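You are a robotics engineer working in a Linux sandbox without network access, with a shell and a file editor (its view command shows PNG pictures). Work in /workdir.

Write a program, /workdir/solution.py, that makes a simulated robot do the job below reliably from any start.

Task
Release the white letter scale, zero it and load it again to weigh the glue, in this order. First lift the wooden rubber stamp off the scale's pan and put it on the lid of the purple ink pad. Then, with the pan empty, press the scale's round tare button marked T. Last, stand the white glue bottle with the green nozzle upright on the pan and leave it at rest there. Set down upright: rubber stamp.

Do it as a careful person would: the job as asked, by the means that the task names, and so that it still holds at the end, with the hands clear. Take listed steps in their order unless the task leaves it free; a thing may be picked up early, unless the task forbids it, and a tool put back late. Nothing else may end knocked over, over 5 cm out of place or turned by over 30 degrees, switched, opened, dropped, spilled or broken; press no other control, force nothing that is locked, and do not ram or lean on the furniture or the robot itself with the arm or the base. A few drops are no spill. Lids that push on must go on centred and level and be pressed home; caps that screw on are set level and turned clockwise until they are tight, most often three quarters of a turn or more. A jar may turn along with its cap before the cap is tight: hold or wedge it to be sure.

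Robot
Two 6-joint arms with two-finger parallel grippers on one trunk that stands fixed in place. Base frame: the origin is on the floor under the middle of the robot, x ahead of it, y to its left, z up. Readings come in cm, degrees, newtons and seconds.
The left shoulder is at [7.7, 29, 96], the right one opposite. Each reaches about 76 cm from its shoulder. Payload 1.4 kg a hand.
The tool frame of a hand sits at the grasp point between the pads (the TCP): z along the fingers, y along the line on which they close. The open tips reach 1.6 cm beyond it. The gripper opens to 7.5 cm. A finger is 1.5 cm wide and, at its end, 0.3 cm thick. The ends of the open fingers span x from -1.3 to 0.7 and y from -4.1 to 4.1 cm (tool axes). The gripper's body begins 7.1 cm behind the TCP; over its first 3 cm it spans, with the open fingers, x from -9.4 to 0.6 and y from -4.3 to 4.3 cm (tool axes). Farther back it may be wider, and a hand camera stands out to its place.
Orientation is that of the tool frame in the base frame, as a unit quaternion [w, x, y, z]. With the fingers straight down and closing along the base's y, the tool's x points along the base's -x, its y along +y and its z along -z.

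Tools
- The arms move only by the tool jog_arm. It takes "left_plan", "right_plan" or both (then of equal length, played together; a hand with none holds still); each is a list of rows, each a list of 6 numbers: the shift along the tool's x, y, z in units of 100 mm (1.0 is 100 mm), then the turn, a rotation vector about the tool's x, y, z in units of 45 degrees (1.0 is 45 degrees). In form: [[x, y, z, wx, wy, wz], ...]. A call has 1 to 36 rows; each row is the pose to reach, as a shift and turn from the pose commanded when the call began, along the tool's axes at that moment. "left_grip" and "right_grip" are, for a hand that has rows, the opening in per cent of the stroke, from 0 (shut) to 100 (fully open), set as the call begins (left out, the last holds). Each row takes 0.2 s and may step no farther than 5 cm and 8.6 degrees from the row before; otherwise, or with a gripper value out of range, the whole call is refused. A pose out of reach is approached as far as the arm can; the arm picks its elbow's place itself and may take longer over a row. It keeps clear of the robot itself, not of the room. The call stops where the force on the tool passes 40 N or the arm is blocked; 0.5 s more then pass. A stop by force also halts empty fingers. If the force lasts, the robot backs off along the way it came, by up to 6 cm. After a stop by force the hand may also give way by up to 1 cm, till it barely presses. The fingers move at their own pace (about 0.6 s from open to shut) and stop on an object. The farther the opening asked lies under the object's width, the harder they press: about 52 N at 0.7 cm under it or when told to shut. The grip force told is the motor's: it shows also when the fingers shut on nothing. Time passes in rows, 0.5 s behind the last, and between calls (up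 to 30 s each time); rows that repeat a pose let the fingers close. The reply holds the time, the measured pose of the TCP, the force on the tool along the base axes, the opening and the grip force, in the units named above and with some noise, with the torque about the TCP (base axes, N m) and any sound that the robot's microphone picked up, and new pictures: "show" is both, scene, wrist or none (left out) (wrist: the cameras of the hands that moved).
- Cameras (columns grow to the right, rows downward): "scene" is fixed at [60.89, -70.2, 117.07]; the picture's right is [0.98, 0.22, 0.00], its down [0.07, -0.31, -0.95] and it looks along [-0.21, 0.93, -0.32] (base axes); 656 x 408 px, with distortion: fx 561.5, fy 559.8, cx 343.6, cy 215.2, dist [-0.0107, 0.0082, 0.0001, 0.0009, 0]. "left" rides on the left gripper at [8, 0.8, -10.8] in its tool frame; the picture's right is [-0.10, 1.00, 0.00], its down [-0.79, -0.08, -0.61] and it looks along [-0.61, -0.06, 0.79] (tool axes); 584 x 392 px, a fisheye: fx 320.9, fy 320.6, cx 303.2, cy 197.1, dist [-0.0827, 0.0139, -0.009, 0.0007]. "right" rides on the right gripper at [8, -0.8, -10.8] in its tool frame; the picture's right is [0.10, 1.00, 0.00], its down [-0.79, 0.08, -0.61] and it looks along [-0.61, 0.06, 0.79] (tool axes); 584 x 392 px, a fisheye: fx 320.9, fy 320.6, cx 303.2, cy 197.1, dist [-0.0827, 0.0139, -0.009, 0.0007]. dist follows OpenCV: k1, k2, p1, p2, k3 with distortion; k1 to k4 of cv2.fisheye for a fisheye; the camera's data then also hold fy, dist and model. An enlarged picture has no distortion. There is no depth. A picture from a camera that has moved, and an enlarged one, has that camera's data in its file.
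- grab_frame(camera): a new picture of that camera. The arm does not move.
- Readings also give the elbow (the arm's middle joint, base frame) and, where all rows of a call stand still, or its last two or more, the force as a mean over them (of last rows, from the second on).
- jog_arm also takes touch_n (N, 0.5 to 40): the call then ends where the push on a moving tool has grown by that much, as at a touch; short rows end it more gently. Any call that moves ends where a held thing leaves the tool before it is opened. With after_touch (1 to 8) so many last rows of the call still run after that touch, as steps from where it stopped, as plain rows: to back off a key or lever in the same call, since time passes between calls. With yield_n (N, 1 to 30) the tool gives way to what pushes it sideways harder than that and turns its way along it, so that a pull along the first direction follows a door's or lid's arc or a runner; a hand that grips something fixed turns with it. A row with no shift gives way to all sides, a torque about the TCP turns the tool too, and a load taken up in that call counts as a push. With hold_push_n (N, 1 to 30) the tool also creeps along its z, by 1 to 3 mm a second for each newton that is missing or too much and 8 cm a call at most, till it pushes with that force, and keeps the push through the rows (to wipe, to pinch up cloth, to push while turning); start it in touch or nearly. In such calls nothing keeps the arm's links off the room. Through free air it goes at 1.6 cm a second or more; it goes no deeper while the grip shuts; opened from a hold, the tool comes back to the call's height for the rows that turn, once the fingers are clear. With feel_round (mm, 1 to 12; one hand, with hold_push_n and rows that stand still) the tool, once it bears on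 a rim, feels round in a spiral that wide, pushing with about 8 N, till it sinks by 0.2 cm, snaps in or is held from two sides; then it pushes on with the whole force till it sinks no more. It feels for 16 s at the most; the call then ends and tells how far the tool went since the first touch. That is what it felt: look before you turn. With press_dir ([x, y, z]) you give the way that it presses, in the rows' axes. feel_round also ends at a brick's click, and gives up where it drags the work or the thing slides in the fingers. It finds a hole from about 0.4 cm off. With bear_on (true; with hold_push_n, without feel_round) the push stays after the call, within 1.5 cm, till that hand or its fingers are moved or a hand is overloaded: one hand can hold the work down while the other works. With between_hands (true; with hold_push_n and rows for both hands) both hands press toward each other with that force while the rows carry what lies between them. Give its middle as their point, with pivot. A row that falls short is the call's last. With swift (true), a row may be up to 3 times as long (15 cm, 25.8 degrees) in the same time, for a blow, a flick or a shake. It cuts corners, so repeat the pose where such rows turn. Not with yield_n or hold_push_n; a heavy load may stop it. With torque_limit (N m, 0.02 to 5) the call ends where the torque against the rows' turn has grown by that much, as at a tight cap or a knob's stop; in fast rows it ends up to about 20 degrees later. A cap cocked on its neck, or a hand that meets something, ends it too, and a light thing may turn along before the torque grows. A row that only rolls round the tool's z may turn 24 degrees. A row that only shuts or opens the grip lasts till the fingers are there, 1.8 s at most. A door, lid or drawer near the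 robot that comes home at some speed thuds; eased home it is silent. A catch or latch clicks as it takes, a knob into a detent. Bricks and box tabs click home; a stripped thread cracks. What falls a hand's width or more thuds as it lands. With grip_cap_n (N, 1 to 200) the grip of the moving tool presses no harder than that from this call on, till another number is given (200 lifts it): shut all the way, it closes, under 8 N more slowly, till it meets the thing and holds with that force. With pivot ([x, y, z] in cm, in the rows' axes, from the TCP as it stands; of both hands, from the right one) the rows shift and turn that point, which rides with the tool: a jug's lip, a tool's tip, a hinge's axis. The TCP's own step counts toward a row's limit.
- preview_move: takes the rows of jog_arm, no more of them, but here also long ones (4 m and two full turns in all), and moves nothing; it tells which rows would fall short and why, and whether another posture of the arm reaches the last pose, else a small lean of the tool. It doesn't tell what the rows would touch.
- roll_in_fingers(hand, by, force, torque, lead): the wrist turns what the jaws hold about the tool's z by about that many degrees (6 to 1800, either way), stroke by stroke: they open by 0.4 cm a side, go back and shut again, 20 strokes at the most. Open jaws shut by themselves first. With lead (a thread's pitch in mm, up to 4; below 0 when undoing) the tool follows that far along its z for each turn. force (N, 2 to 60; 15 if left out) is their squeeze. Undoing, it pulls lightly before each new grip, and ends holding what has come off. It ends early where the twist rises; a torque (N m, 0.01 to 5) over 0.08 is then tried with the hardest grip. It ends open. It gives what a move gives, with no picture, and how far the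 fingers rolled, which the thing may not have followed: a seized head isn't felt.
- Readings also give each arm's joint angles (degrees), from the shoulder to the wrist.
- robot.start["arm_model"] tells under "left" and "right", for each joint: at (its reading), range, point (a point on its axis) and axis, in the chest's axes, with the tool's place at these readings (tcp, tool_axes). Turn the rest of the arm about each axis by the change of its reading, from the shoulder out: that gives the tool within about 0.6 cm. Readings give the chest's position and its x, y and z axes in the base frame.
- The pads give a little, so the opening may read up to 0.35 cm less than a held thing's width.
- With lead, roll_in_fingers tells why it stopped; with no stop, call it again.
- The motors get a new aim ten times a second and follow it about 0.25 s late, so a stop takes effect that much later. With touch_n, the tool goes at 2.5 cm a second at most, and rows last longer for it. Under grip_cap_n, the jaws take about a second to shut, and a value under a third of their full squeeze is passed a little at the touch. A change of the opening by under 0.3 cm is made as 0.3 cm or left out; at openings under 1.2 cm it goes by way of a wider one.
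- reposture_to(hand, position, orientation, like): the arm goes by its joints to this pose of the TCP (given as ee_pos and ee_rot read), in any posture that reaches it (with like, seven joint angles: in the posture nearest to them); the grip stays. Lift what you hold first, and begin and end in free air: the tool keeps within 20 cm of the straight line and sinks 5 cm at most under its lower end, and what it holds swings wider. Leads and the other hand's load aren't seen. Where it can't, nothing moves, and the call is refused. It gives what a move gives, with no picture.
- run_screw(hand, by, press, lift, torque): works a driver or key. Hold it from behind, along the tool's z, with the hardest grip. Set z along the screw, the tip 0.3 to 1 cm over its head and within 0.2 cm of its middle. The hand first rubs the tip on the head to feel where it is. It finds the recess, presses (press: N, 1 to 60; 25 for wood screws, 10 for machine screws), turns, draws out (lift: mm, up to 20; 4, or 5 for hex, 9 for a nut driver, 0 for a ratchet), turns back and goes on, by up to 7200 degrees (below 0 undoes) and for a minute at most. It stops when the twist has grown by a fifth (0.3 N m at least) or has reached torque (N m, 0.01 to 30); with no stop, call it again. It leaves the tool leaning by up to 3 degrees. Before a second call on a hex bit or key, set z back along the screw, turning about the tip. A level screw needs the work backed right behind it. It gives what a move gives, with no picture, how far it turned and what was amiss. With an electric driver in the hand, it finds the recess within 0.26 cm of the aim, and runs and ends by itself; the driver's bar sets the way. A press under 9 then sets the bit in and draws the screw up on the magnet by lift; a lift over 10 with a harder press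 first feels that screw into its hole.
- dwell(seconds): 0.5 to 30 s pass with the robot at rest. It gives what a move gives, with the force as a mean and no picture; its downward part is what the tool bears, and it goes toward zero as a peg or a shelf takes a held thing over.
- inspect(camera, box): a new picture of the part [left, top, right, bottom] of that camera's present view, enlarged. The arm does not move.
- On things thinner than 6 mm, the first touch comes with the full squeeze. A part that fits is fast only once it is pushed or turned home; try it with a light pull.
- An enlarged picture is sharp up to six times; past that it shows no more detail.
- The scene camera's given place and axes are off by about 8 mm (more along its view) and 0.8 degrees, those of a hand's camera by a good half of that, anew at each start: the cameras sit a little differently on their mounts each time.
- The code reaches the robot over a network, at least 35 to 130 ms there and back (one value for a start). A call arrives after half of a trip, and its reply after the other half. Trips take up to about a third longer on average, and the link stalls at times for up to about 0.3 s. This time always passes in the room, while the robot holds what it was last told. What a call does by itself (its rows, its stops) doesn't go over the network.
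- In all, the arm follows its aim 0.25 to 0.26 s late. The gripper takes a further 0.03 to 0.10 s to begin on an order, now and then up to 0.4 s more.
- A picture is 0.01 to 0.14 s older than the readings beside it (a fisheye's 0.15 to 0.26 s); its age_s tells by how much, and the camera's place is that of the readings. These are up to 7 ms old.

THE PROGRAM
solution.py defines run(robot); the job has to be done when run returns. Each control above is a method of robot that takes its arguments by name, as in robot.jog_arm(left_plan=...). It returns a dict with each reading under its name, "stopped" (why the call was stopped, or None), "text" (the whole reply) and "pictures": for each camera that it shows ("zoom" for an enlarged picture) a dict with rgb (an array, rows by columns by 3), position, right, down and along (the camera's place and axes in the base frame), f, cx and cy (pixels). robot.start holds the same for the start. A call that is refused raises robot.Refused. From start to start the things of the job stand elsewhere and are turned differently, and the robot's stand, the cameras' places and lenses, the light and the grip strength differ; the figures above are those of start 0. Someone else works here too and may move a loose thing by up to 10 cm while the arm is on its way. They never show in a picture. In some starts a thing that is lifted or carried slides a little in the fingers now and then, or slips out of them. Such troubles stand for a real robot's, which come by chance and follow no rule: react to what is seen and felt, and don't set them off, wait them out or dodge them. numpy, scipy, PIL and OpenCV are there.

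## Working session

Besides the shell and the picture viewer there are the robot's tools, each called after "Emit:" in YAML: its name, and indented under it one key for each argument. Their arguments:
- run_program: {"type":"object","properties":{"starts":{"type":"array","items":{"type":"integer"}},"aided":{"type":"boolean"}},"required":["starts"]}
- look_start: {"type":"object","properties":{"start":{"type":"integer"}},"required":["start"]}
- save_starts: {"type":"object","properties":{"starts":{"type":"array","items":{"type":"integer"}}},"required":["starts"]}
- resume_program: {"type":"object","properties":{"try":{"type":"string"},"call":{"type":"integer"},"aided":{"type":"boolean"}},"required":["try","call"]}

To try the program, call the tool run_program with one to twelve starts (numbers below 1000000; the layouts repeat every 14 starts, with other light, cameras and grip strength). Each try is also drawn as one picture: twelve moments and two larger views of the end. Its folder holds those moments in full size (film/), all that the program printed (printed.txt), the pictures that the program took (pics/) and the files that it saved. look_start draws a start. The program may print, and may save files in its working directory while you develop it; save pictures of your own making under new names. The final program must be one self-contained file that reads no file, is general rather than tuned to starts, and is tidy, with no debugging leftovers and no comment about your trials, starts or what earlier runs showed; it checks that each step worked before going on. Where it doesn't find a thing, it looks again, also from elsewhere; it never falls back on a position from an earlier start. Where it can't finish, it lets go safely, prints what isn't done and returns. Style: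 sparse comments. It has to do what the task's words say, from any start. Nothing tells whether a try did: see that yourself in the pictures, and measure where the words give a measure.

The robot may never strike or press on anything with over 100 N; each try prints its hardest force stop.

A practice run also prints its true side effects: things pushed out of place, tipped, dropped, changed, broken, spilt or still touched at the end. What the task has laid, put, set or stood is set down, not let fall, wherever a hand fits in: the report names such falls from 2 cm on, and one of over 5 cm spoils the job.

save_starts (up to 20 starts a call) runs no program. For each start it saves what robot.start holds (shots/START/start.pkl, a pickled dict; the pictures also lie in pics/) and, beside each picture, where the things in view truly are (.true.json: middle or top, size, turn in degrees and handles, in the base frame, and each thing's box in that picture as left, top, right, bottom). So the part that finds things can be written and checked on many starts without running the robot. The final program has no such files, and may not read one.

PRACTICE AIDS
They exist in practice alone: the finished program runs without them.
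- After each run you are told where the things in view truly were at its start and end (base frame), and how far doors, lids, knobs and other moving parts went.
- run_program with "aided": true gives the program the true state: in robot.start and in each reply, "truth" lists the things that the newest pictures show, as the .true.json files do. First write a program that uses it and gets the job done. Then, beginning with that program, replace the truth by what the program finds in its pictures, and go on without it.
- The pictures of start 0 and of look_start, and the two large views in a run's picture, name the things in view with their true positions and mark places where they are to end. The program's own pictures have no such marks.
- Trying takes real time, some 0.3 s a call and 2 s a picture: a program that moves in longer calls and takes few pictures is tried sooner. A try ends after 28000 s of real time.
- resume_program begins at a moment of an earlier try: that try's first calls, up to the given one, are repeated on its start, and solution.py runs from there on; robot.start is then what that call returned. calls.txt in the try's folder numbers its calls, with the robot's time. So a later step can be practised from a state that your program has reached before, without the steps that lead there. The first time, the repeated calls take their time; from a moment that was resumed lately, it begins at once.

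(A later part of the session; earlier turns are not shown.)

Emit:
run_program:
  starts: [1]
  aided: true

```text
start 1: the program ran to its end; ended at 48 s after 45 calls; force stops 0; side effects: none; picture: runs/003_start1/film.png
truly, at the start (base frame, cm): rubber stamp middle [53.5, 12.3, 79.2], turned 50.0 degrees; ink pad middle [57.4, 22.5, 76.6], turned -36.0 degrees; letter scale tare button middle [49.4, -7.8, 77.9], slid to -0.0 (shut 0.0, open 0.2); glue bottle middle [72.1, -0.3, 84.2], turned 105.0 degrees; letter scale pan top [52.9, 3.4, 77.8], turned -45.0 degrees; ink pad lid middle [57.5, 22.6, 77.4], turned to -0.0 degrees (shut 0.0, open 125.0); left table drawer middle [29.5, 32.3, 66.4], slid to 0.0 (shut 0.0, open 31.0); letter scale middle [51.6, 2.1, 76.9], turned -45.0 degrees; long thin paper wedge middle [62.1, 36.5, 76.0], its own corners [[57.3, 35.0, 76.0], [57.9, 33.8, 76.0], [66.7, 38.5, 76.0], [66.3, 38.7, 76.0]], 100% lying open; long wide paper wedge middle [62.5, 37.9, 76.0], its own corners [[57.1, 37.0, 76.1], [57.2, 35.1, 76.0], [67.8, 39.7, 76.1], [57.1, 37.0, 76.1]], 100% lying open; letter middle [36.1, 57.3, 76.0], its own corners [[25.3, 52.6, 76.0], [33.3, 45.9, 76.0], [46.8, 61.9, 76.0], [38.8, 68.7, 76.0]], 100% lying open; paper strip middle [61.5, 42.6, 76.0], its own corners [[58.9, 42.3, 76.0], [63.7, 41.4, 76.0], [64.1, 43.0, 76.0], [59.2, 43.6, 76.0]], 100% lying open; paper strip middle [63.4, 40.0, 76.0], its own corners [[61.4, 38.0, 76.0], [61.4, 38.0, 76.0], [65.1, 41.6, 76.0], [63.4, 40.9, 76.0]], 100% lying open; chrysanthemum spray middle [55.9, 45.4, 78.2], turned -45.0 degrees; short paper wedge middle [66.2, 43.0, 76.0], its own corners [[64.0, 42.6, 76.0], [63.9, 40.9, 76.1],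 [68.5, 44.1, 76.1], [64.0, 42.6, 76.0]], 100% lying open
truly, at the end (base frame, cm): rubber stamp middle [53.5, 12.3, 79.2], turned 50.0 degrees; ink pad middle [57.4, 22.5, 76.6], turned -36.0 degrees; letter scale tare button middle [49.4, -7.8, 77.9], slid to -0.0 (shut 0.0, open 0.2); glue bottle middle [72.1, -0.3, 84.2], turned 105.0 degrees; letter scale pan top [52.9, 3.4, 77.8], turned -45.0 degrees; letter scale middle [51.6, 2.1, 76.9], turned -45.0 degrees; glue nozzle middle [72.1, -0.3, 93.5], turned to 0.0 degrees (shut 0.0, open 180.0); ink pad lid middle [57.5, 22.6, 77.4], turned to -0.0 degrees (shut 0.0, open 125.0); long thin paper wedge middle [62.1, 36.5, 76.0], its own corners [[57.3, 35.0, 76.0], [57.9, 33.8, 76.0], [66.7, 38.5, 76.0], [66.3, 38.7, 76.0]], 100% lying open; cutting mat middle [77.7, 28.2, 76.1], turned -45.0 degrees; long wide paper wedge middle [62.5, 37.9, 76.0], its own corners [[57.1, 37.0, 76.1], [57.2, 35.1, 76.0], [67.8, 39.7, 76.1], [57.1, 37.0, 76.1]], 100% lying open; paper strip middle [63.4, 40.0, 76.0], its own corners [[61.4, 38.0, 76.0], [61.4, 38.0, 76.0], [65.1, 41.6, 76.0], [63.4, 40.9, 76.0]], 100% lying open; ruler middle [90.4, 12.8, 76.3], turned 10.0 degrees; paper strip middle [61.5, 42.6, 76.0], its own corners [[58.9, 42.3, 76.0], [63.7, 41.4, 76.0], [64.1, 43.0, 76.0], [59.2, 43.6, 76.0]], 100% lying open; short paper wedge middle [66.2, 43.0, 76.0], its own corners [[64.0, 42.6, 76.0], [63.9, 40.9, 76.1], [68.5, 44.1, 76.1], [64.0, 42.6, 76.0]], 100% lying open; envelope blank middle [79.3, 36.5, 76.2], its own corners [[65.1, 32.4, 76.3], [69.8, 25.2, 76.3], [93.8, 41.5, 76.0], [89.8, 47.7, 76.0]], 100% lying open
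truly, parts that move: letter scale tare button slides from 0 (shut) to 2 (open) mm: -0 at the start, -0 to -0 on the way, -0 at the end; ink pad lid turns from 0 (shut) to 125 (open) degrees: -0 at the start, -0 to -0 on the way, -0 at the end; left table drawer slides from 0 (shut) to 310 (open) mm: 0 at the start, 0 to 0 on the way, 0 at the end; glue nozzle turns from 0 (shut) to 180 (open) degrees: 0 at the start, 0 to 0 on the way, 0 at the end; right table drawer slides from 0 (shut) to 310 (open) mm: 0 at the start, 0 to 0 on the way, 0 at the end
```

```bash
cd /workdir; cat $(ls -d runs/* | tail -1)/out.txt
```

```text
go   t=2.0 e=[-0.16  0.33  0.08] [-0.1  0.3  0.6] c=[-0.16  0.33  0.08] F=[-5.1  2.5 -1. ] None
 dw1 t=3.6 e=[-0.16  0.32  0.09] [-0.   0.2  0.7] c=[-0.16  0.32  0.09] F=[-3.5  1.7  0.5] None
 fix t=4.4 e=[-0.01  0.07 -0.17] [ 0.3  0.  -0.3] c=[-0.17  0.39 -0.08] F=[-3.   2.8  0.7] None
 fix t=5.3 e=[ 0.1  -0.03  0.02] [ 0.1 -0.2 -0.2] c=[-0.07  0.36 -0.06] F=[-3.4  2.9 -2. ] None
 fix t=6.2 e=[ 0.13 -0.13  0.04] [-0.2 -0.3 -0.1] c=[ 0.06  0.23 -0.02] F=[-4.7  2.6 -0.3] None
go   t=7.6 e=[-0.1   0.43  0.27] [0.3 0.1 0.1] c=[-0.1   0.43  0.27] F=[-6.4  3.7  0.7] None
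 dw1 t=9.2 e=[-0.13  0.36  0.27] [ 0.2  0.1 -0. ] c=[-0.13  0.36  0.27] F=[-3.6  1.3  1.8] None
 fix t=10.1 e=[-0.02  0.11 -0.16] [ 0.1  0.  -0.1] c=[-0.15  0.47  0.11] F=[-5.6  4.2  0.5] None
 fix t=10.9 e=[ 0.13 -0.07  0.14] [-0.1 -0.3 -0.1] c=[-0.02  0.4   0.25] F=[0.7 0.1 0.6] None
 fix t=11.7 e=[ 0.13 -0.08  0.13] [-0.1 -0.4 -0.1] c=[0.11 0.32 0.38] F=[-1.2  0.5  1.5] None
go   t=12.7 e=[0.01 0.16 0.38] [-0.3 -0.7 -0.2] c=[0.01 0.16 0.38] F=[-8.8  6.7  0.1] None
 dw1 t=14.3 e=[0.03 0.15 0.4 ] [-0.4 -0.7 -0.2] c=[0.03 0.15 0.4 ] F=[-4.8  3.9 -0.2] None
 fix t=15.2 e=[ 0.04  0.07 -0.1 ] [0.5 0.3 0.2] c=[0.07 0.22 0.3 ] F=[-6.4  5.7  0. ] None
 fix t=16.0 e=[ 0.05 -0.03 -0.02] [0.2 0.1 0.1] c=[0.12 0.19 0.28] F=[ 3.3 -1.5 -0.4] None
 fix t=16.8 e=[-0.01 -0.09 -0.04] [ 0.3  0.2 -0. ] c=[0.11 0.1  0.24] F=[ 1.4 -0.6  1.1] None
go   t=17.9 e=[-0.12 -0.15 -0.59] [ 0.5  0.4 -0.1] c=[-0.12 -0.15 -0.59] F=[ 5.6 -3.2 -0.8] None
 dw1 t=19.5 e=[-0.08 -0.05 -0.58] [0.3 0.5 0.1] c=[-0.08 -0.05 -0.58] F=[ 3.7 -2.1  0.2] None
 fix t=20.4 e=[-0.06  0.02 -0.13] [0.1 0.  0. ] c=[-0.14 -0.03 -0.71] F=[ 2.6 -1.7 -1.3] None
 fix t=21.2 e=[-0.05  0.06 -0.14] [0.1 0.1 0. ] c=[-0.19  0.03 -0.85] F=[ 1.3 -1.2 -0.8] None
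 fix t=22.1 e=[-0.07  0.09 -0.14] [0.2 0.3 0.2] c=[-0.26  0.12 -0.99] F=[-2.9  1.2 -1.5] None
go   t=23.5 e=[-0.07 -0.03 -0.43] [ 0.1  0.8 -0.5] c=[-0.07 -0.03 -0.43] F=[ 0.9 -0.6 -0.6] None
 dw1 t=25.1 e=[-0.07 -0.03 -0.43] [ 0.1  0.8 -0.5] c=[-0.07 -0.03 -0.43] F=[ 3.7 -2.4  1. ] None
 fix t=26.0 e=[ 0.03 -0.01 -0.23] [ 0.5  0.2 -0. ] c=[-0.04 -0.04 -0.66] F=[ 7.9 -1.8 -1.5] None
 fix t=26.8 e=[0.05 0.08 0.04] [0.1 0.  0.2] c=[ 0.01  0.04 -0.62] F=[ 4.1 -1.2 -1. ] None
 fix t=27.6 e=[-0.05  0.06  0.02] [-0.1 -0.2  0.1] c=[-0.04  0.1  -0.6 ] F=[ 3.8 -1.7 -1.3] None
go   t=28.4 e=[ 0.31 -0.13  0.86] [-0.2 -0.9  0.2] c=[ 0.31 -0.13  0.86] F=[-0.1 -1.   2.8] None
 dw1 t=30.1 e=[ 0.3  -0.12  0.84] [-0.2 -0.8  0.1] c=[ 0.3  -0.12  0.84] F=[0.8 0.6 3.1] None
 fix t=30.9 e=[-0.01  0.1  -0.22] [0.1 0.1 0.2] c=[ 0.29 -0.02  0.62] F=[ 2.  -0.8  2.1] None
 fix t=31.7 e=[-0.08 -0.03 -0.24] [-0.2  0.3 -0.2] c=[ 0.21 -0.05  0.38] F=[ 0.8 -0.2  1.9] None
 fix t=32.5 e=[-0.07 -0.02 -0.23] [-0.1  0.2 -0.2] c=[ 0.14 -0.07  0.15] F=[-0.3  0.3  0.3] None
go   t=33.4 e=[-0.45  0.18 -1.14] [ 0.3  1.3 -0. ] c=[-0.45  0.18 -1.14] F=[-1.8 -0.9 -2.4] None
 dw1 t=35.0 e=[-0.43  0.17 -1.12] [ 0.3  1.3 -0. ] c=[-0.43  0.17 -1.12] F=[-0.6 -0.3 -2.2] None
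 fix t=35.8 e=[ 0.06 -0.05  0.29] [-0.3 -0.2 -0.1] c=[-0.37  0.12 -0.83] F=[-0.1 -0.3 -2.1] None
 fix t=36.6 e=[ 0.07 -0.02  0.27] [-0.  -0.2 -0.2] c=[-0.3   0.1  -0.56] F=[-1.   0.2 -0.8] None
 fix t=37.4 e=[ 0.05 -0.01  0.28] [ 0.1 -0.4  0.1] c=[-0.25  0.09 -0.28] F=[ 0.1 -0.2 -0.6] None
go   t=39.1 e=[ 0.28  0.17 -0.13] [0.1 0.5 0.8] c=[ 0.28  0.17 -0.13] F=[ 4.7 -0.6  0.4] None
 dw1 t=40.7 e=[ 0.28  0.17 -0.15] [0.1 0.5 0.8] c=[ 0.28  0.17 -0.15] F=[ 2.7 -0.3 -0.3] None
 fix t=41.5 e=[-0.04 -0.02 -0.13] [ 0.2  0.2 -0.1] c=[ 0.24  0.15 -0.28] F=[ 3.2 -0.4  0. ] None
 fix t=42.3 e=[-0.05 -0.02 -0.13] [ 0.2  0.4 -0.1] c=[ 0.19  0.13 -0.41] F=[ 3.  -2.  -0.1] None
 fix t=43.2 e=[-0.07  0.02  0.03] [-0.  -0.2 -0.1] c=[ 0.12  0.15 -0.38] F=[ 1.6 -0.6 -0.3] None
go   t=44.4 e=[-0.35  0.2   0.05] [ 0.1  0.1 -0.1] c=[-0.35  0.2   0.05] F=[-6.3  3.2  0.4] None
 dw1 t=46.0 e=[-0.35  0.19  0.06] [ 0.1  0.1 -0.1] c=[-0.35  0.19  0.06] F=[-3.8  1.5  0.8] None
 fix t=46.8 e=[ 0.11 -0.02  0.07] [ 0.1 -0.2 -0.1] c=[-0.24  0.17  0.13] F=[-4.9  2.8  1.7] None
 fix t=47.6 e=[ 0.11 -0.02  0.08] [ 0.1 -0.2 -0.1] c=[-0.13  0.15  0.21] F=[-2.4  1.3  2.2] None
 fix t=48.4 e=[ 0.11 -0.01  0.07] [-0.1 -0.1  0.2] c=[-0.02  0.14  0.28] F=[-1.4  1.3 -0.3] None
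```

```bash
cd /workdir
mkdir -p dev/parts; cat > dev/parts/10_geom.py <<'E'
"""Clear the letter scale, tare it and weigh the glue. Lengths in cm, angles in radians."""
import cv2
import numpy as np
from scipy.spatial.transform import Rotation

UP = np.array([0.0, 0.0, 1.0])
DEG = np.pi / 180


class Trouble(Exception):
    pass


def unit(v):
    return np.asarray(v, float) / np.linalg.norm(v)


def rotm(v):
    return cv2.Rodrigues(np.asarray(v, float))[0]


def rotv(R):
    return cv2.Rodrigues(R)[0].ravel()


def proper(M):
    return Rotation.from_matrix(M).as_matrix()


def turn(a):
    return rotm(a * UP)


def wrap(a, period=2 * np.pi):
    return (a + period / 2) % period - period / 2


def heading(v):
    return np.arctan2(v[1], v[0])


def level(a):
    return np.array([np.cos(a), np.sin(a), 0.0])


def flat(v):
    return np.hypot(v[0], v[1])


def tool(azimuth, tilt):
    """Fingers leaning by tilt from straight down toward azimuth, closing along a level line."""
    z = np.sin(tilt) * level(azimuth) - np.cos(tilt) * UP
    y = level(azimuth + np.pi / 2)
    return np.column_stack([np.cross(y, z), y, z])


def ring(a, b, r, z, at=(0, 0), n=6):
    """Points round a level a-by-b rectangle with corner radius r."""
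    out = []
    for k, (sx, sy) in enumerate([(1, 1), (-1, 1), (-1, -1), (1, -1)]):
        t = (k + np.linspace(0, 1, n)) * np.pi / 2
        out.append(np.c_[at[0] + sx * (a / 2 - r) + r * np.cos(t),
                         at[1] + sy * (b / 2 - r) + r * np.sin(t), np.full(n, z)])
    return np.unique(np.vstack(out).round(5), axis=0)


def solid(*rings, at=(0, 0)):
    return np.vstack([ring(*r, at=at) for r in rings])


def lathe(*profile, at=(0, 0)):
    return solid(*[(d, d, d / 2, z) for d, z in profile], at=at)


def grid(*axes):
    return np.stack(np.meshgrid(*axes, indexing='ij'), -1).reshape(-1, len(axes))


# Shapes, each from the middle of its foot. A part is (convex points, map that is high inside, samples).
PAN_Z, LID_Z, CAP_Z = 1.8, 1.6, 15.0
PAN = np.array([0, 1.8, PAN_Z])
BUTTON = np.array([5.5, -8.6, 2.1])
DISPLAY = np.array([0, -8.55, PAN_Z])
SHAPES = {
    'scale': [(solid((16.5, 21.5, 1.75, 1.8), (16.85, 21.85, 1.93, 1.73), (17, 22, 2, 1.55),
                     (17, 22, 2, 1.4), (16.6, 21.6, 1.8, 1.2)), 'light', 160),
              (ring(6, 2.4, 0, PAN_Z, DISPLAY), 'dim', 28),
              (lathe((1.75, 1.8), (1.75, 2.05), at=BUTTON), 'dim', 16)],
    'stamp': [(solid((5.0, 2.2, .1, .4), (5.2, 2.4, .2, .55), (5.2, 2.4, .2, 2.6), (5.13, 2.33, .17, 2.73),
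                     (4.9, 2.1, .1, 2.8)), 'wood', 70)],
    'pad': [(solid((11, 7.2, .1, 0), (11, 7.2, .1, LID_Z)), 'purple', 60),
            (ring(8.1, 4.0, 0, LID_Z), 'light', 48)],
    'bottle': [(lathe((1.85, 16.4), (1.85, 17.0), (1.5, 18.0), (.6, 19.6)), 'green', 30),
               (solid((7.0, 3.1, 1.5, 0), (7.7, 3.7, 1.8, .6), (7.7, 3.7, 1.8, 11), (6.8, 3.4, 1.7, 12.5),
                      (5, 3.1, 1.5, 13.5), (2.8, 2.8, 1.4, 14.1)), 'pale', 70)],
}


class Thing:
    def __init__(self, name, p, R):
        self.name, self.p, self.R = name, np.array(p, float), R

    def at(self, local):
        return local @ self.R.T + self.p

    def local(self, X):
        return (X - self.p) @ self.R

    @property
    def yaw(self):
        return heading(self.R[:, 0])

    def copy(self):
        return Thing(self.name, self.p, self.R)

    def points(self):
        return self.at(np.vstack([part[0] for part in SHAPES[self.name]]))

E
cat > dev/parts/30_arm.py <<'E'

class Kinematics:
    USED = [0, 1, 3, 4, 5, 6]

    def __init__(self, start, hand):
        model = start['arm_model'][hand]
        axes, origin = np.array(start['chest axes']).T, np.array(start['chest position'])
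        self.q0 = np.radians(model['at'])[self.USED]
        self.limits = np.radians(model['range'])[self.USED]
        self.points = np.array(model['point'])[self.USED] @ axes.T + origin
        self.axes = np.array([unit(axes @ model['axis'][i]) for i in self.USED])
        self.p0 = axes @ model['tcp'] + origin
        self.R0 = proper(axes @ np.array(model['tool_axes']).T)

    def forward(self, q):
        """Tool place, tool axes and the Jacobian (turn, then shift)."""
        R, t, points, axes = np.eye(3), np.zeros(3), [], []
        for point, axis, a in zip(self.points, self.axes, q - self.q0):
            points.append(R @ point + t)
            axes.append(R @ axis)
            R = R @ rotm(axis * a)
            t = points[-1] - R @ point
        p, axes = R @ self.p0 + t, np.array(axes)
        return p, R @ self.R0, np.vstack([axes.T, np.cross(axes, p - np.array(points)).T])

    def inverse(self, p, R, q=None):
        q = self.q0 if q is None else q
        weight = np.array([20, 20, 20, 1, 1, 1])
        for _ in range(30):
            p1, R1, J = self.forward(q)
            e, J = weight * np.r_[rotv(R @ R1.T), p - p1], weight[:, None] * J
            if np.linalg.norm(e) < .05:
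                return q
            d = J.T @ np.linalg.solve(J @ J.T + np.eye(6), e)
            q = np.clip(q + d * min(1, .5 / np.abs(d).max()), *self.limits.T)
        return None

    def margin(self, q):
        """Angle left to the nearest joint limit or to a stretched elbow."""
        if q is None:
            return -1.0
        return min((q - self.limits[:, 0]).min(), (self.limits[:, 1] - q).min(), q[2] - 22 * DEG)


class Arm:
    """Moves in true poses: a Kalman filter on joint offsets and a shift corrects the readings."""

    def __init__(self, robot, hand):
        self.robot, self.hand, self.kin = robot, hand, Kinematics(robot.start, hand)
        self.state = np.zeros(9)
        self.cov = np.diag(np.r_[np.array([1, 1.2, 1.5, 2.5, 2.5, 3]) * DEG, 1, 1, 1] ** 2)
        self.q = self.kin.q0
        self.read(robot.start)
        self.aim = self.read_p, self.read_R
        self.opening = self.width
        c, R = camera_pose(robot.start['pictures'][hand])
        self.mount_p, self.mount_R = self.read_R.T @ (c - self.read_p), self.read_R.T @ R
        self.mount_shift = np.zeros(3)
        self.calibrated = False

    def read(self, reply):
        self.reply = reply
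        w, x, y, z = reply[self.hand + '_ee_rot']
        self.read_p = np.array(reply[self.hand + '_ee_pos'], float)
        self.read_R = Rotation.from_quat([x, y, z, w]).as_matrix()
        self.width = reply[self.hand + '_grip_width']
        self.force = np.array(reply[self.hand + '_ft_force'], float)
        q = np.radians(reply[self.hand + '_joint angles'])[Kinematics.USED]
        self.loosen(np.abs(q - self.q).max())
        self.q = q
        return reply

    def loosen(self, amount):
        self.cov = self.cov + np.diag(np.r_[np.array([.2, .2, .3, .8, .8, .8]) * DEG, .2, .2, .2] ** 2) * amount

    def model(self, q):
        return np.hstack([self.kin.forward(q)[2], np.eye(6)[:, 3:]])

    def pose(self):
        e = self.model(self.q) @ self.state
        return self.read_p + e[3:], rotm(e[:3]) @ self.read_R

    def reading_for(self, p, R):
        """The reading at which the hand truly has this pose, and the joint angles there."""
        q, found = self.q, None
        for _ in range(2):
            e = self.model(q) @ self.state
            goal = p - e[3:], rotm(-e[:3]) @ R
            found = self.kin.inverse(*goal, q)
            q = q if found is None else found
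        return goal, found

    def margin(self, p, R):
        return self.kin.margin(self.reading_for(p, R)[1])

    def view(self, picture):
        c, R = camera_pose(picture)
        axes = R @ self.mount_R.T
        H = self.model(self.q)
        view = View(picture, c + axes @ self.mount_shift, R, c - axes @ self.mount_p,
                    H @ self.state, H @ self.cov @ H.T)
        view.arm, view.tool_axes, view.width = self, axes, self.width
        return view

    def look(self):
        self.loosen(.1)
        return self.view(self.robot.grab_frame(camera=self.hand)['pictures'][self.hand])

    def learn(self, view):
        H = self.model(self.q)
        before = H @ self.cov @ H.T
        gain = self.cov @ H.T @ np.linalg.inv(before)
        self.state = self.state + gain @ (view.error - H @ self.state)
        self.cov = self.cov - gain @ (before - view.cov) @ gain.T

    def command(self, aims, step=3.0, hold=0, **options):
        """Run through aims (in readings) in even rows; returns why it stopped, if it did."""
        poses, (p, R) = [], self.aim
        for p1, R1 in aims:
            w = rotv(R1 @ R.T)
            n = int(max(1, np.ceil(np.linalg.norm(p1 - p) / step),
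                        np.ceil(np.linalg.norm(w) / (min(7, 3 * step) * DEG))))
            poses += [(p + (p1 - p) * k / n, rotm(w * k / n) @ R) for k in range(1, n + 1)]
            p, R = p1, R1
        poses += poses[-1:] * hold
        for k in range(0, len(poses), 36):
            p, R = self.aim
            rows = [np.r_[R.T @ (p1 - p) / 10, rotv(R.T @ R1) / (45 * DEG)].tolist() for p1, R1 in poses[k:k + 36]]
            stopped = self.read(self.robot.jog_arm(**{self.hand + '_plan': rows}, **options))['stopped']
            self.aim = poses[k:k + 36][-1]
            if stopped:
                self.aim = self.read_p, self.read_R
                return stopped
        return None

    def move(self, *poses, **options):
        return self.command([self.reading_for(*pose)[0] for pose in poses], **options)

    def nudge(self, p, R, gain=1.0, **options):
        """Shift the aim by what is missing to this pose, which carries the friction's lag along."""
        p1, R1 = self.reading_for(p, R)[0]
        shift, w = gain * (p1 - self.read_p), gain * rotv(R1 @ self.read_R.T)
        return self.command([(self.aim[0] + shift, rotm(w) @ self.aim[1])], **options)

    def settle(self, p, R, within=.15, tries=4, **options):
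        for _ in range(tries):
            p1, R1 = self.pose()
            if np.linalg.norm(p - p1) < within and np.linalg.norm(rotv(R @ R1.T)) < 1.2 * DEG:
                break
            if self.nudge(p, R, gain=.8, step=1.0, **options):
                return False
        return np.linalg.norm(p - self.pose()[0]) < within + .25

    def grip(self, width, hold=3, **options):
        self.opening = width
        options[self.hand + '_grip'] = float(np.clip(width / 7.5 * 100, 0, 100))
        return self.command([self.aim], hold=hold, **options)

E
cat > dev/parts/20_view.py <<'E'

def camera_pose(picture):
    return (np.array(picture['position'], float),
            proper(np.column_stack([picture['right'], picture['down'], picture['along']])))


def ramp(x, lo, hi):
    return np.clip((x - lo) / (hi - lo), 0, 1)


class View:
    """A picture and its camera, whose stated pose is off by error: a turn about pivot, then a shift."""
    arm = None

    def __init__(self, picture, c, R, pivot, error, cov):
        self.picture, self.rgb = picture, np.asarray(picture['rgb'])
        self.stated, self.pivot, self.cov = (c, R), pivot, cov
        self.white = np.percentile(self.rgb.reshape(-1, 3), 95, axis=0)
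        self.maps = {}
        self.correct(error)

    def placed(self, error):
        W = rotm(error[:3])
        return self.pivot + error[3:] + W @ (self.stated[0] - self.pivot), W @ self.stated[1]

    def correct(self, error):
        self.error = error
        self.c, self.R = self.placed(error)

    def hand(self):
        return self.pivot + self.error[3:], rotm(self.error[:3]) @ self.tool_axes

    def pixels(self, X, pose=None):
        c, R = pose or (self.c, self.R)
        pic, (x, y, z) = self.picture, np.moveaxis((X - c) @ R, -1, 0)
        d = pic.get('dist')
        if pic.get('model') == 'fisheye':
            r = np.hypot(x, y) + 1e-9
            t = np.arctan2(r, z)
            s = np.minimum(t, 1.2) ** 2
            k = t * (1 + s * (d[0] + s * (d[1] + s * (d[2] + s * d[3])))) / r
            u, v = x * k, y * k
        else:
            z = np.maximum(z, 1e-2)
            u, v = x / z, y / z
            if d is not None:
                s = np.minimum(u * u + v * v, 2)
                k = 1 + s * (d[0] + s * (d[1] + s * d[4]))
                u, v = (u * k + 2 * d[2] * u * v + d[3] * (s + 2 * u * u),
                        v * k + d[2] * (s + 2 * v * v) + 2 * d[3] * u * v)
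        return np.stack([u * pic['f'] + pic['cx'], v * pic.get('fy', pic['f']) + pic['cy']], -1)

    def rays(self, uv):
        pic, uv = self.picture, np.atleast_2d(uv)
        u, v = (uv[:, 0] - pic['cx']) / pic['f'], (uv[:, 1] - pic['cy']) / pic.get('fy', pic['f'])
        z = np.ones(len(u))
        if pic.get('model') == 'fisheye':
            d, r = pic['dist'], np.hypot(u, v) + 1e-9
            t = r
            for _ in range(10):
                s = np.minimum(t, 1.2) ** 2
                t = r / (1 + s * (d[0] + s * (d[1] + s * (d[2] + s * d[3]))))
            z = r / np.tan(t)
        D = np.c_[u, v, z] @ self.R.T
        return D / np.linalg.norm(D, axis=1)[:, None]

    def on_level(self, uv, z):
        D = self.rays(uv)
        return self.c + D * ((z - self.c[2]) / np.minimum(D[:, 2], -1e-3))[:, None]

    def sample(self, image, uv, outside=0.0):
        shape = uv.shape[:-1]
        uv = np.clip(uv, -9, 9000).astype(np.float32).reshape(-1, 2)
        n = len(uv)
        uv = np.resize(uv, (-(-n // 1024), 1024, 2))
        out = cv2.remap(image, uv, None, cv2.INTER_LINEAR, borderValue=(outside,) * 3)
        return out.reshape(-1, *image.shape[2:])[:n].reshape(shape + image.shape[2:])

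    def outline(self, P, n):
        """n points on the silhouette of the convex set P, their pixels and outward normals."""
        D = P - self.c
        U = D / np.linalg.norm(D, axis=1)[:, None]
        axis = unit(U.mean(0))
        if (U @ axis).min() < .2:
            axis = -UP
        e1 = unit(np.cross(axis, [.3, .9, .1]))
        plane = np.c_[D @ e1, D @ np.cross(axis, e1)] / np.maximum(D @ axis, 1e-2)[:, None]
        a = cv2.convexHull((plane * 1000).astype(np.float32), returnPoints=False).ravel()
        b = np.roll(a, -1)
        length = np.linalg.norm(U[a] - U[b], axis=1) + 1e-12
        ends = np.r_[0, np.cumsum(length)]
        t = (np.arange(n) + .5) / n * ends[-1]
        i = np.searchsorted(ends, t) - 1
        edge = P[b[i]] - P[a[i]]
        X = P[a[i]] + edge * ((t - ends[i]) / length[i])[:, None]
        uv = self.pixels(X)
        d = self.pixels(X + .01 * edge) - uv
        return X, uv, np.c_[d[:, 1], -d[:, 0]] / (np.linalg.norm(d, axis=1)[:, None] + 1e-12)

    def cover(self, solids, grow=0):
        mask = np.zeros(self.rgb.shape[:2], np.uint8)
        for P in solids:
            if ((P - self.c) @ self.R[:, 2]).max() > 0:
                cv2.fillPoly(mask, [np.clip(self.outline(P, 100)[1], -3000, 3000).round().astype(np.int32)], 1)
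        return cv2.dilate(mask, np.ones((2 * grow + 1,) * 2, np.uint8)) > 0

E
cat > dev/e3.py <<'E'

def run(robot):
    import pickle
    np.set_printoptions(precision=2,suppress=True,linewidth=160)
    A={h:Arm(robot,h) for h in('left','right')};log=[];T={}
    def truth(r):
        for t in r.get('truth',[]): T[t['name']]=t
    truth(robot.start)
    def thing(n):
        t=T[{'scale':'letter scale','stamp':'rubber stamp','pad':'ink pad','bottle':'glue bottle'}[n]]
        return Thing(n,t['centre'][:2]+[t['foot_top_z'][0]],turn(t['yaw']*DEG))
    def rec(tag,a,r,cam):
        truth(r);log.append(dict(tag=tag,hand=a and a.hand,pic=r['pictures'][cam],q=a and a.q,width=a and a.width,things={n:(thing(n).p,thing(n).R) for n in SHAPES}))
    def shot(tag,a): rec(tag,a,robot.grab_frame(camera=a.hand),a.hand)
    def zoom(tag,a,X,hw,hh):
        v=a.view(log[-1]['pic']) if log[-1]['pic'].get('model')=='fisheye' else a.view(log[-2]['pic'])
        u,w=v.pixels(X);rec(tag,a,robot.inspect(camera=a.hand,box=[int(max(0,u-hw)),int(max(0,w-hh)),int(min(584,u+hw)),int(min(392,w+hh))]),'zoom')
    def az(a,p): return heading(p-a.kin.points[0])
    def go(a,*poses):
        a.move(*poses);a.settle(*poses[-1],within=.4,tries=1)
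    S=thing('scale');st=thing('stamp');pad=thing('pad');b=thing('bottle')
    park={'left':(np.array([27,32,101.]),tool(0,0)),'right':(np.array([27,-32,101.]),tool(0,0))}
    go(A['right'],park['right'])
    for h in('left','right'):
        a=A[h]
        def aimed(X,azi,tilt,dist):
            R=tool(azi,tilt*DEG);return X-dist*(R@unit([-8,0,12.4])),R
        pose=aimed(S.at(PAN),az(a,S.p),15,15);go(a,pose);shot('survey',a);zoom('tips',a,a.read_p+a.read_R@[0,0,1.6],130,60);survey=pose
        if h=='left':
            r=az(a,st.p);off=wrap(st.yaw-r,np.pi/2);off=np.clip(off,-30*DEG,30*DEG)
            R=tool(r+off,45*DEG);g=st.p+2.2*UP
            go(a,(g-10*R[:,2]+3*UP,R));shot('stamp far',a)
            go(a,(g-4.5*R[:,2]+1.5*UP,R));shot('stamp near',a)
            R2=tool(az(a,pad.p),40*DEG);g2=pad.p+4*UP
            go(a,(g-11*R[:,2]+3*UP,R),(g2-10*R2[:,2]+3*UP,R2));shot('pad far',a)
            go(a,(g2-3*R2[:,2]+2*UP,R2));shot('pad near',a);go(a,(g2-10*R2[:,2]+3*UP,R2))
        else:
            g=S.at(BUTTON);R=tool(az(a,g),20*DEG)
            go(a,(g-12*R[:,2],R));shot('button far',a);a.grip(0)
            go(a,(g-5.5*R[:,2],R));shot('button near',a);go(a,(g-12*R[:,2],R));a.grip(7.5)
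        g=b.p+CAP_Z*UP;R=tool(az(a,g),70*DEG)
        go(a,(g-18*level(az(a,g))+3*UP,tool(az(a,g),50*DEG)));shot('bottle far',a)
        go(a,(g-8*R[:,2],R));shot('bottle near',a);zoom('nozzle',a,g+2*UP,70,70)
        go(a,(g-18*level(az(a,g))+3*UP,R),park[h])
    pickle.dump(dict(start=robot.start,log=log),open('log.pkl','wb'))
E
cat dev/parts/10_geom.py dev/parts/20_view.py dev/parts/30_arm.py dev/e3.py > solution.py
```

```text
(no output)
```

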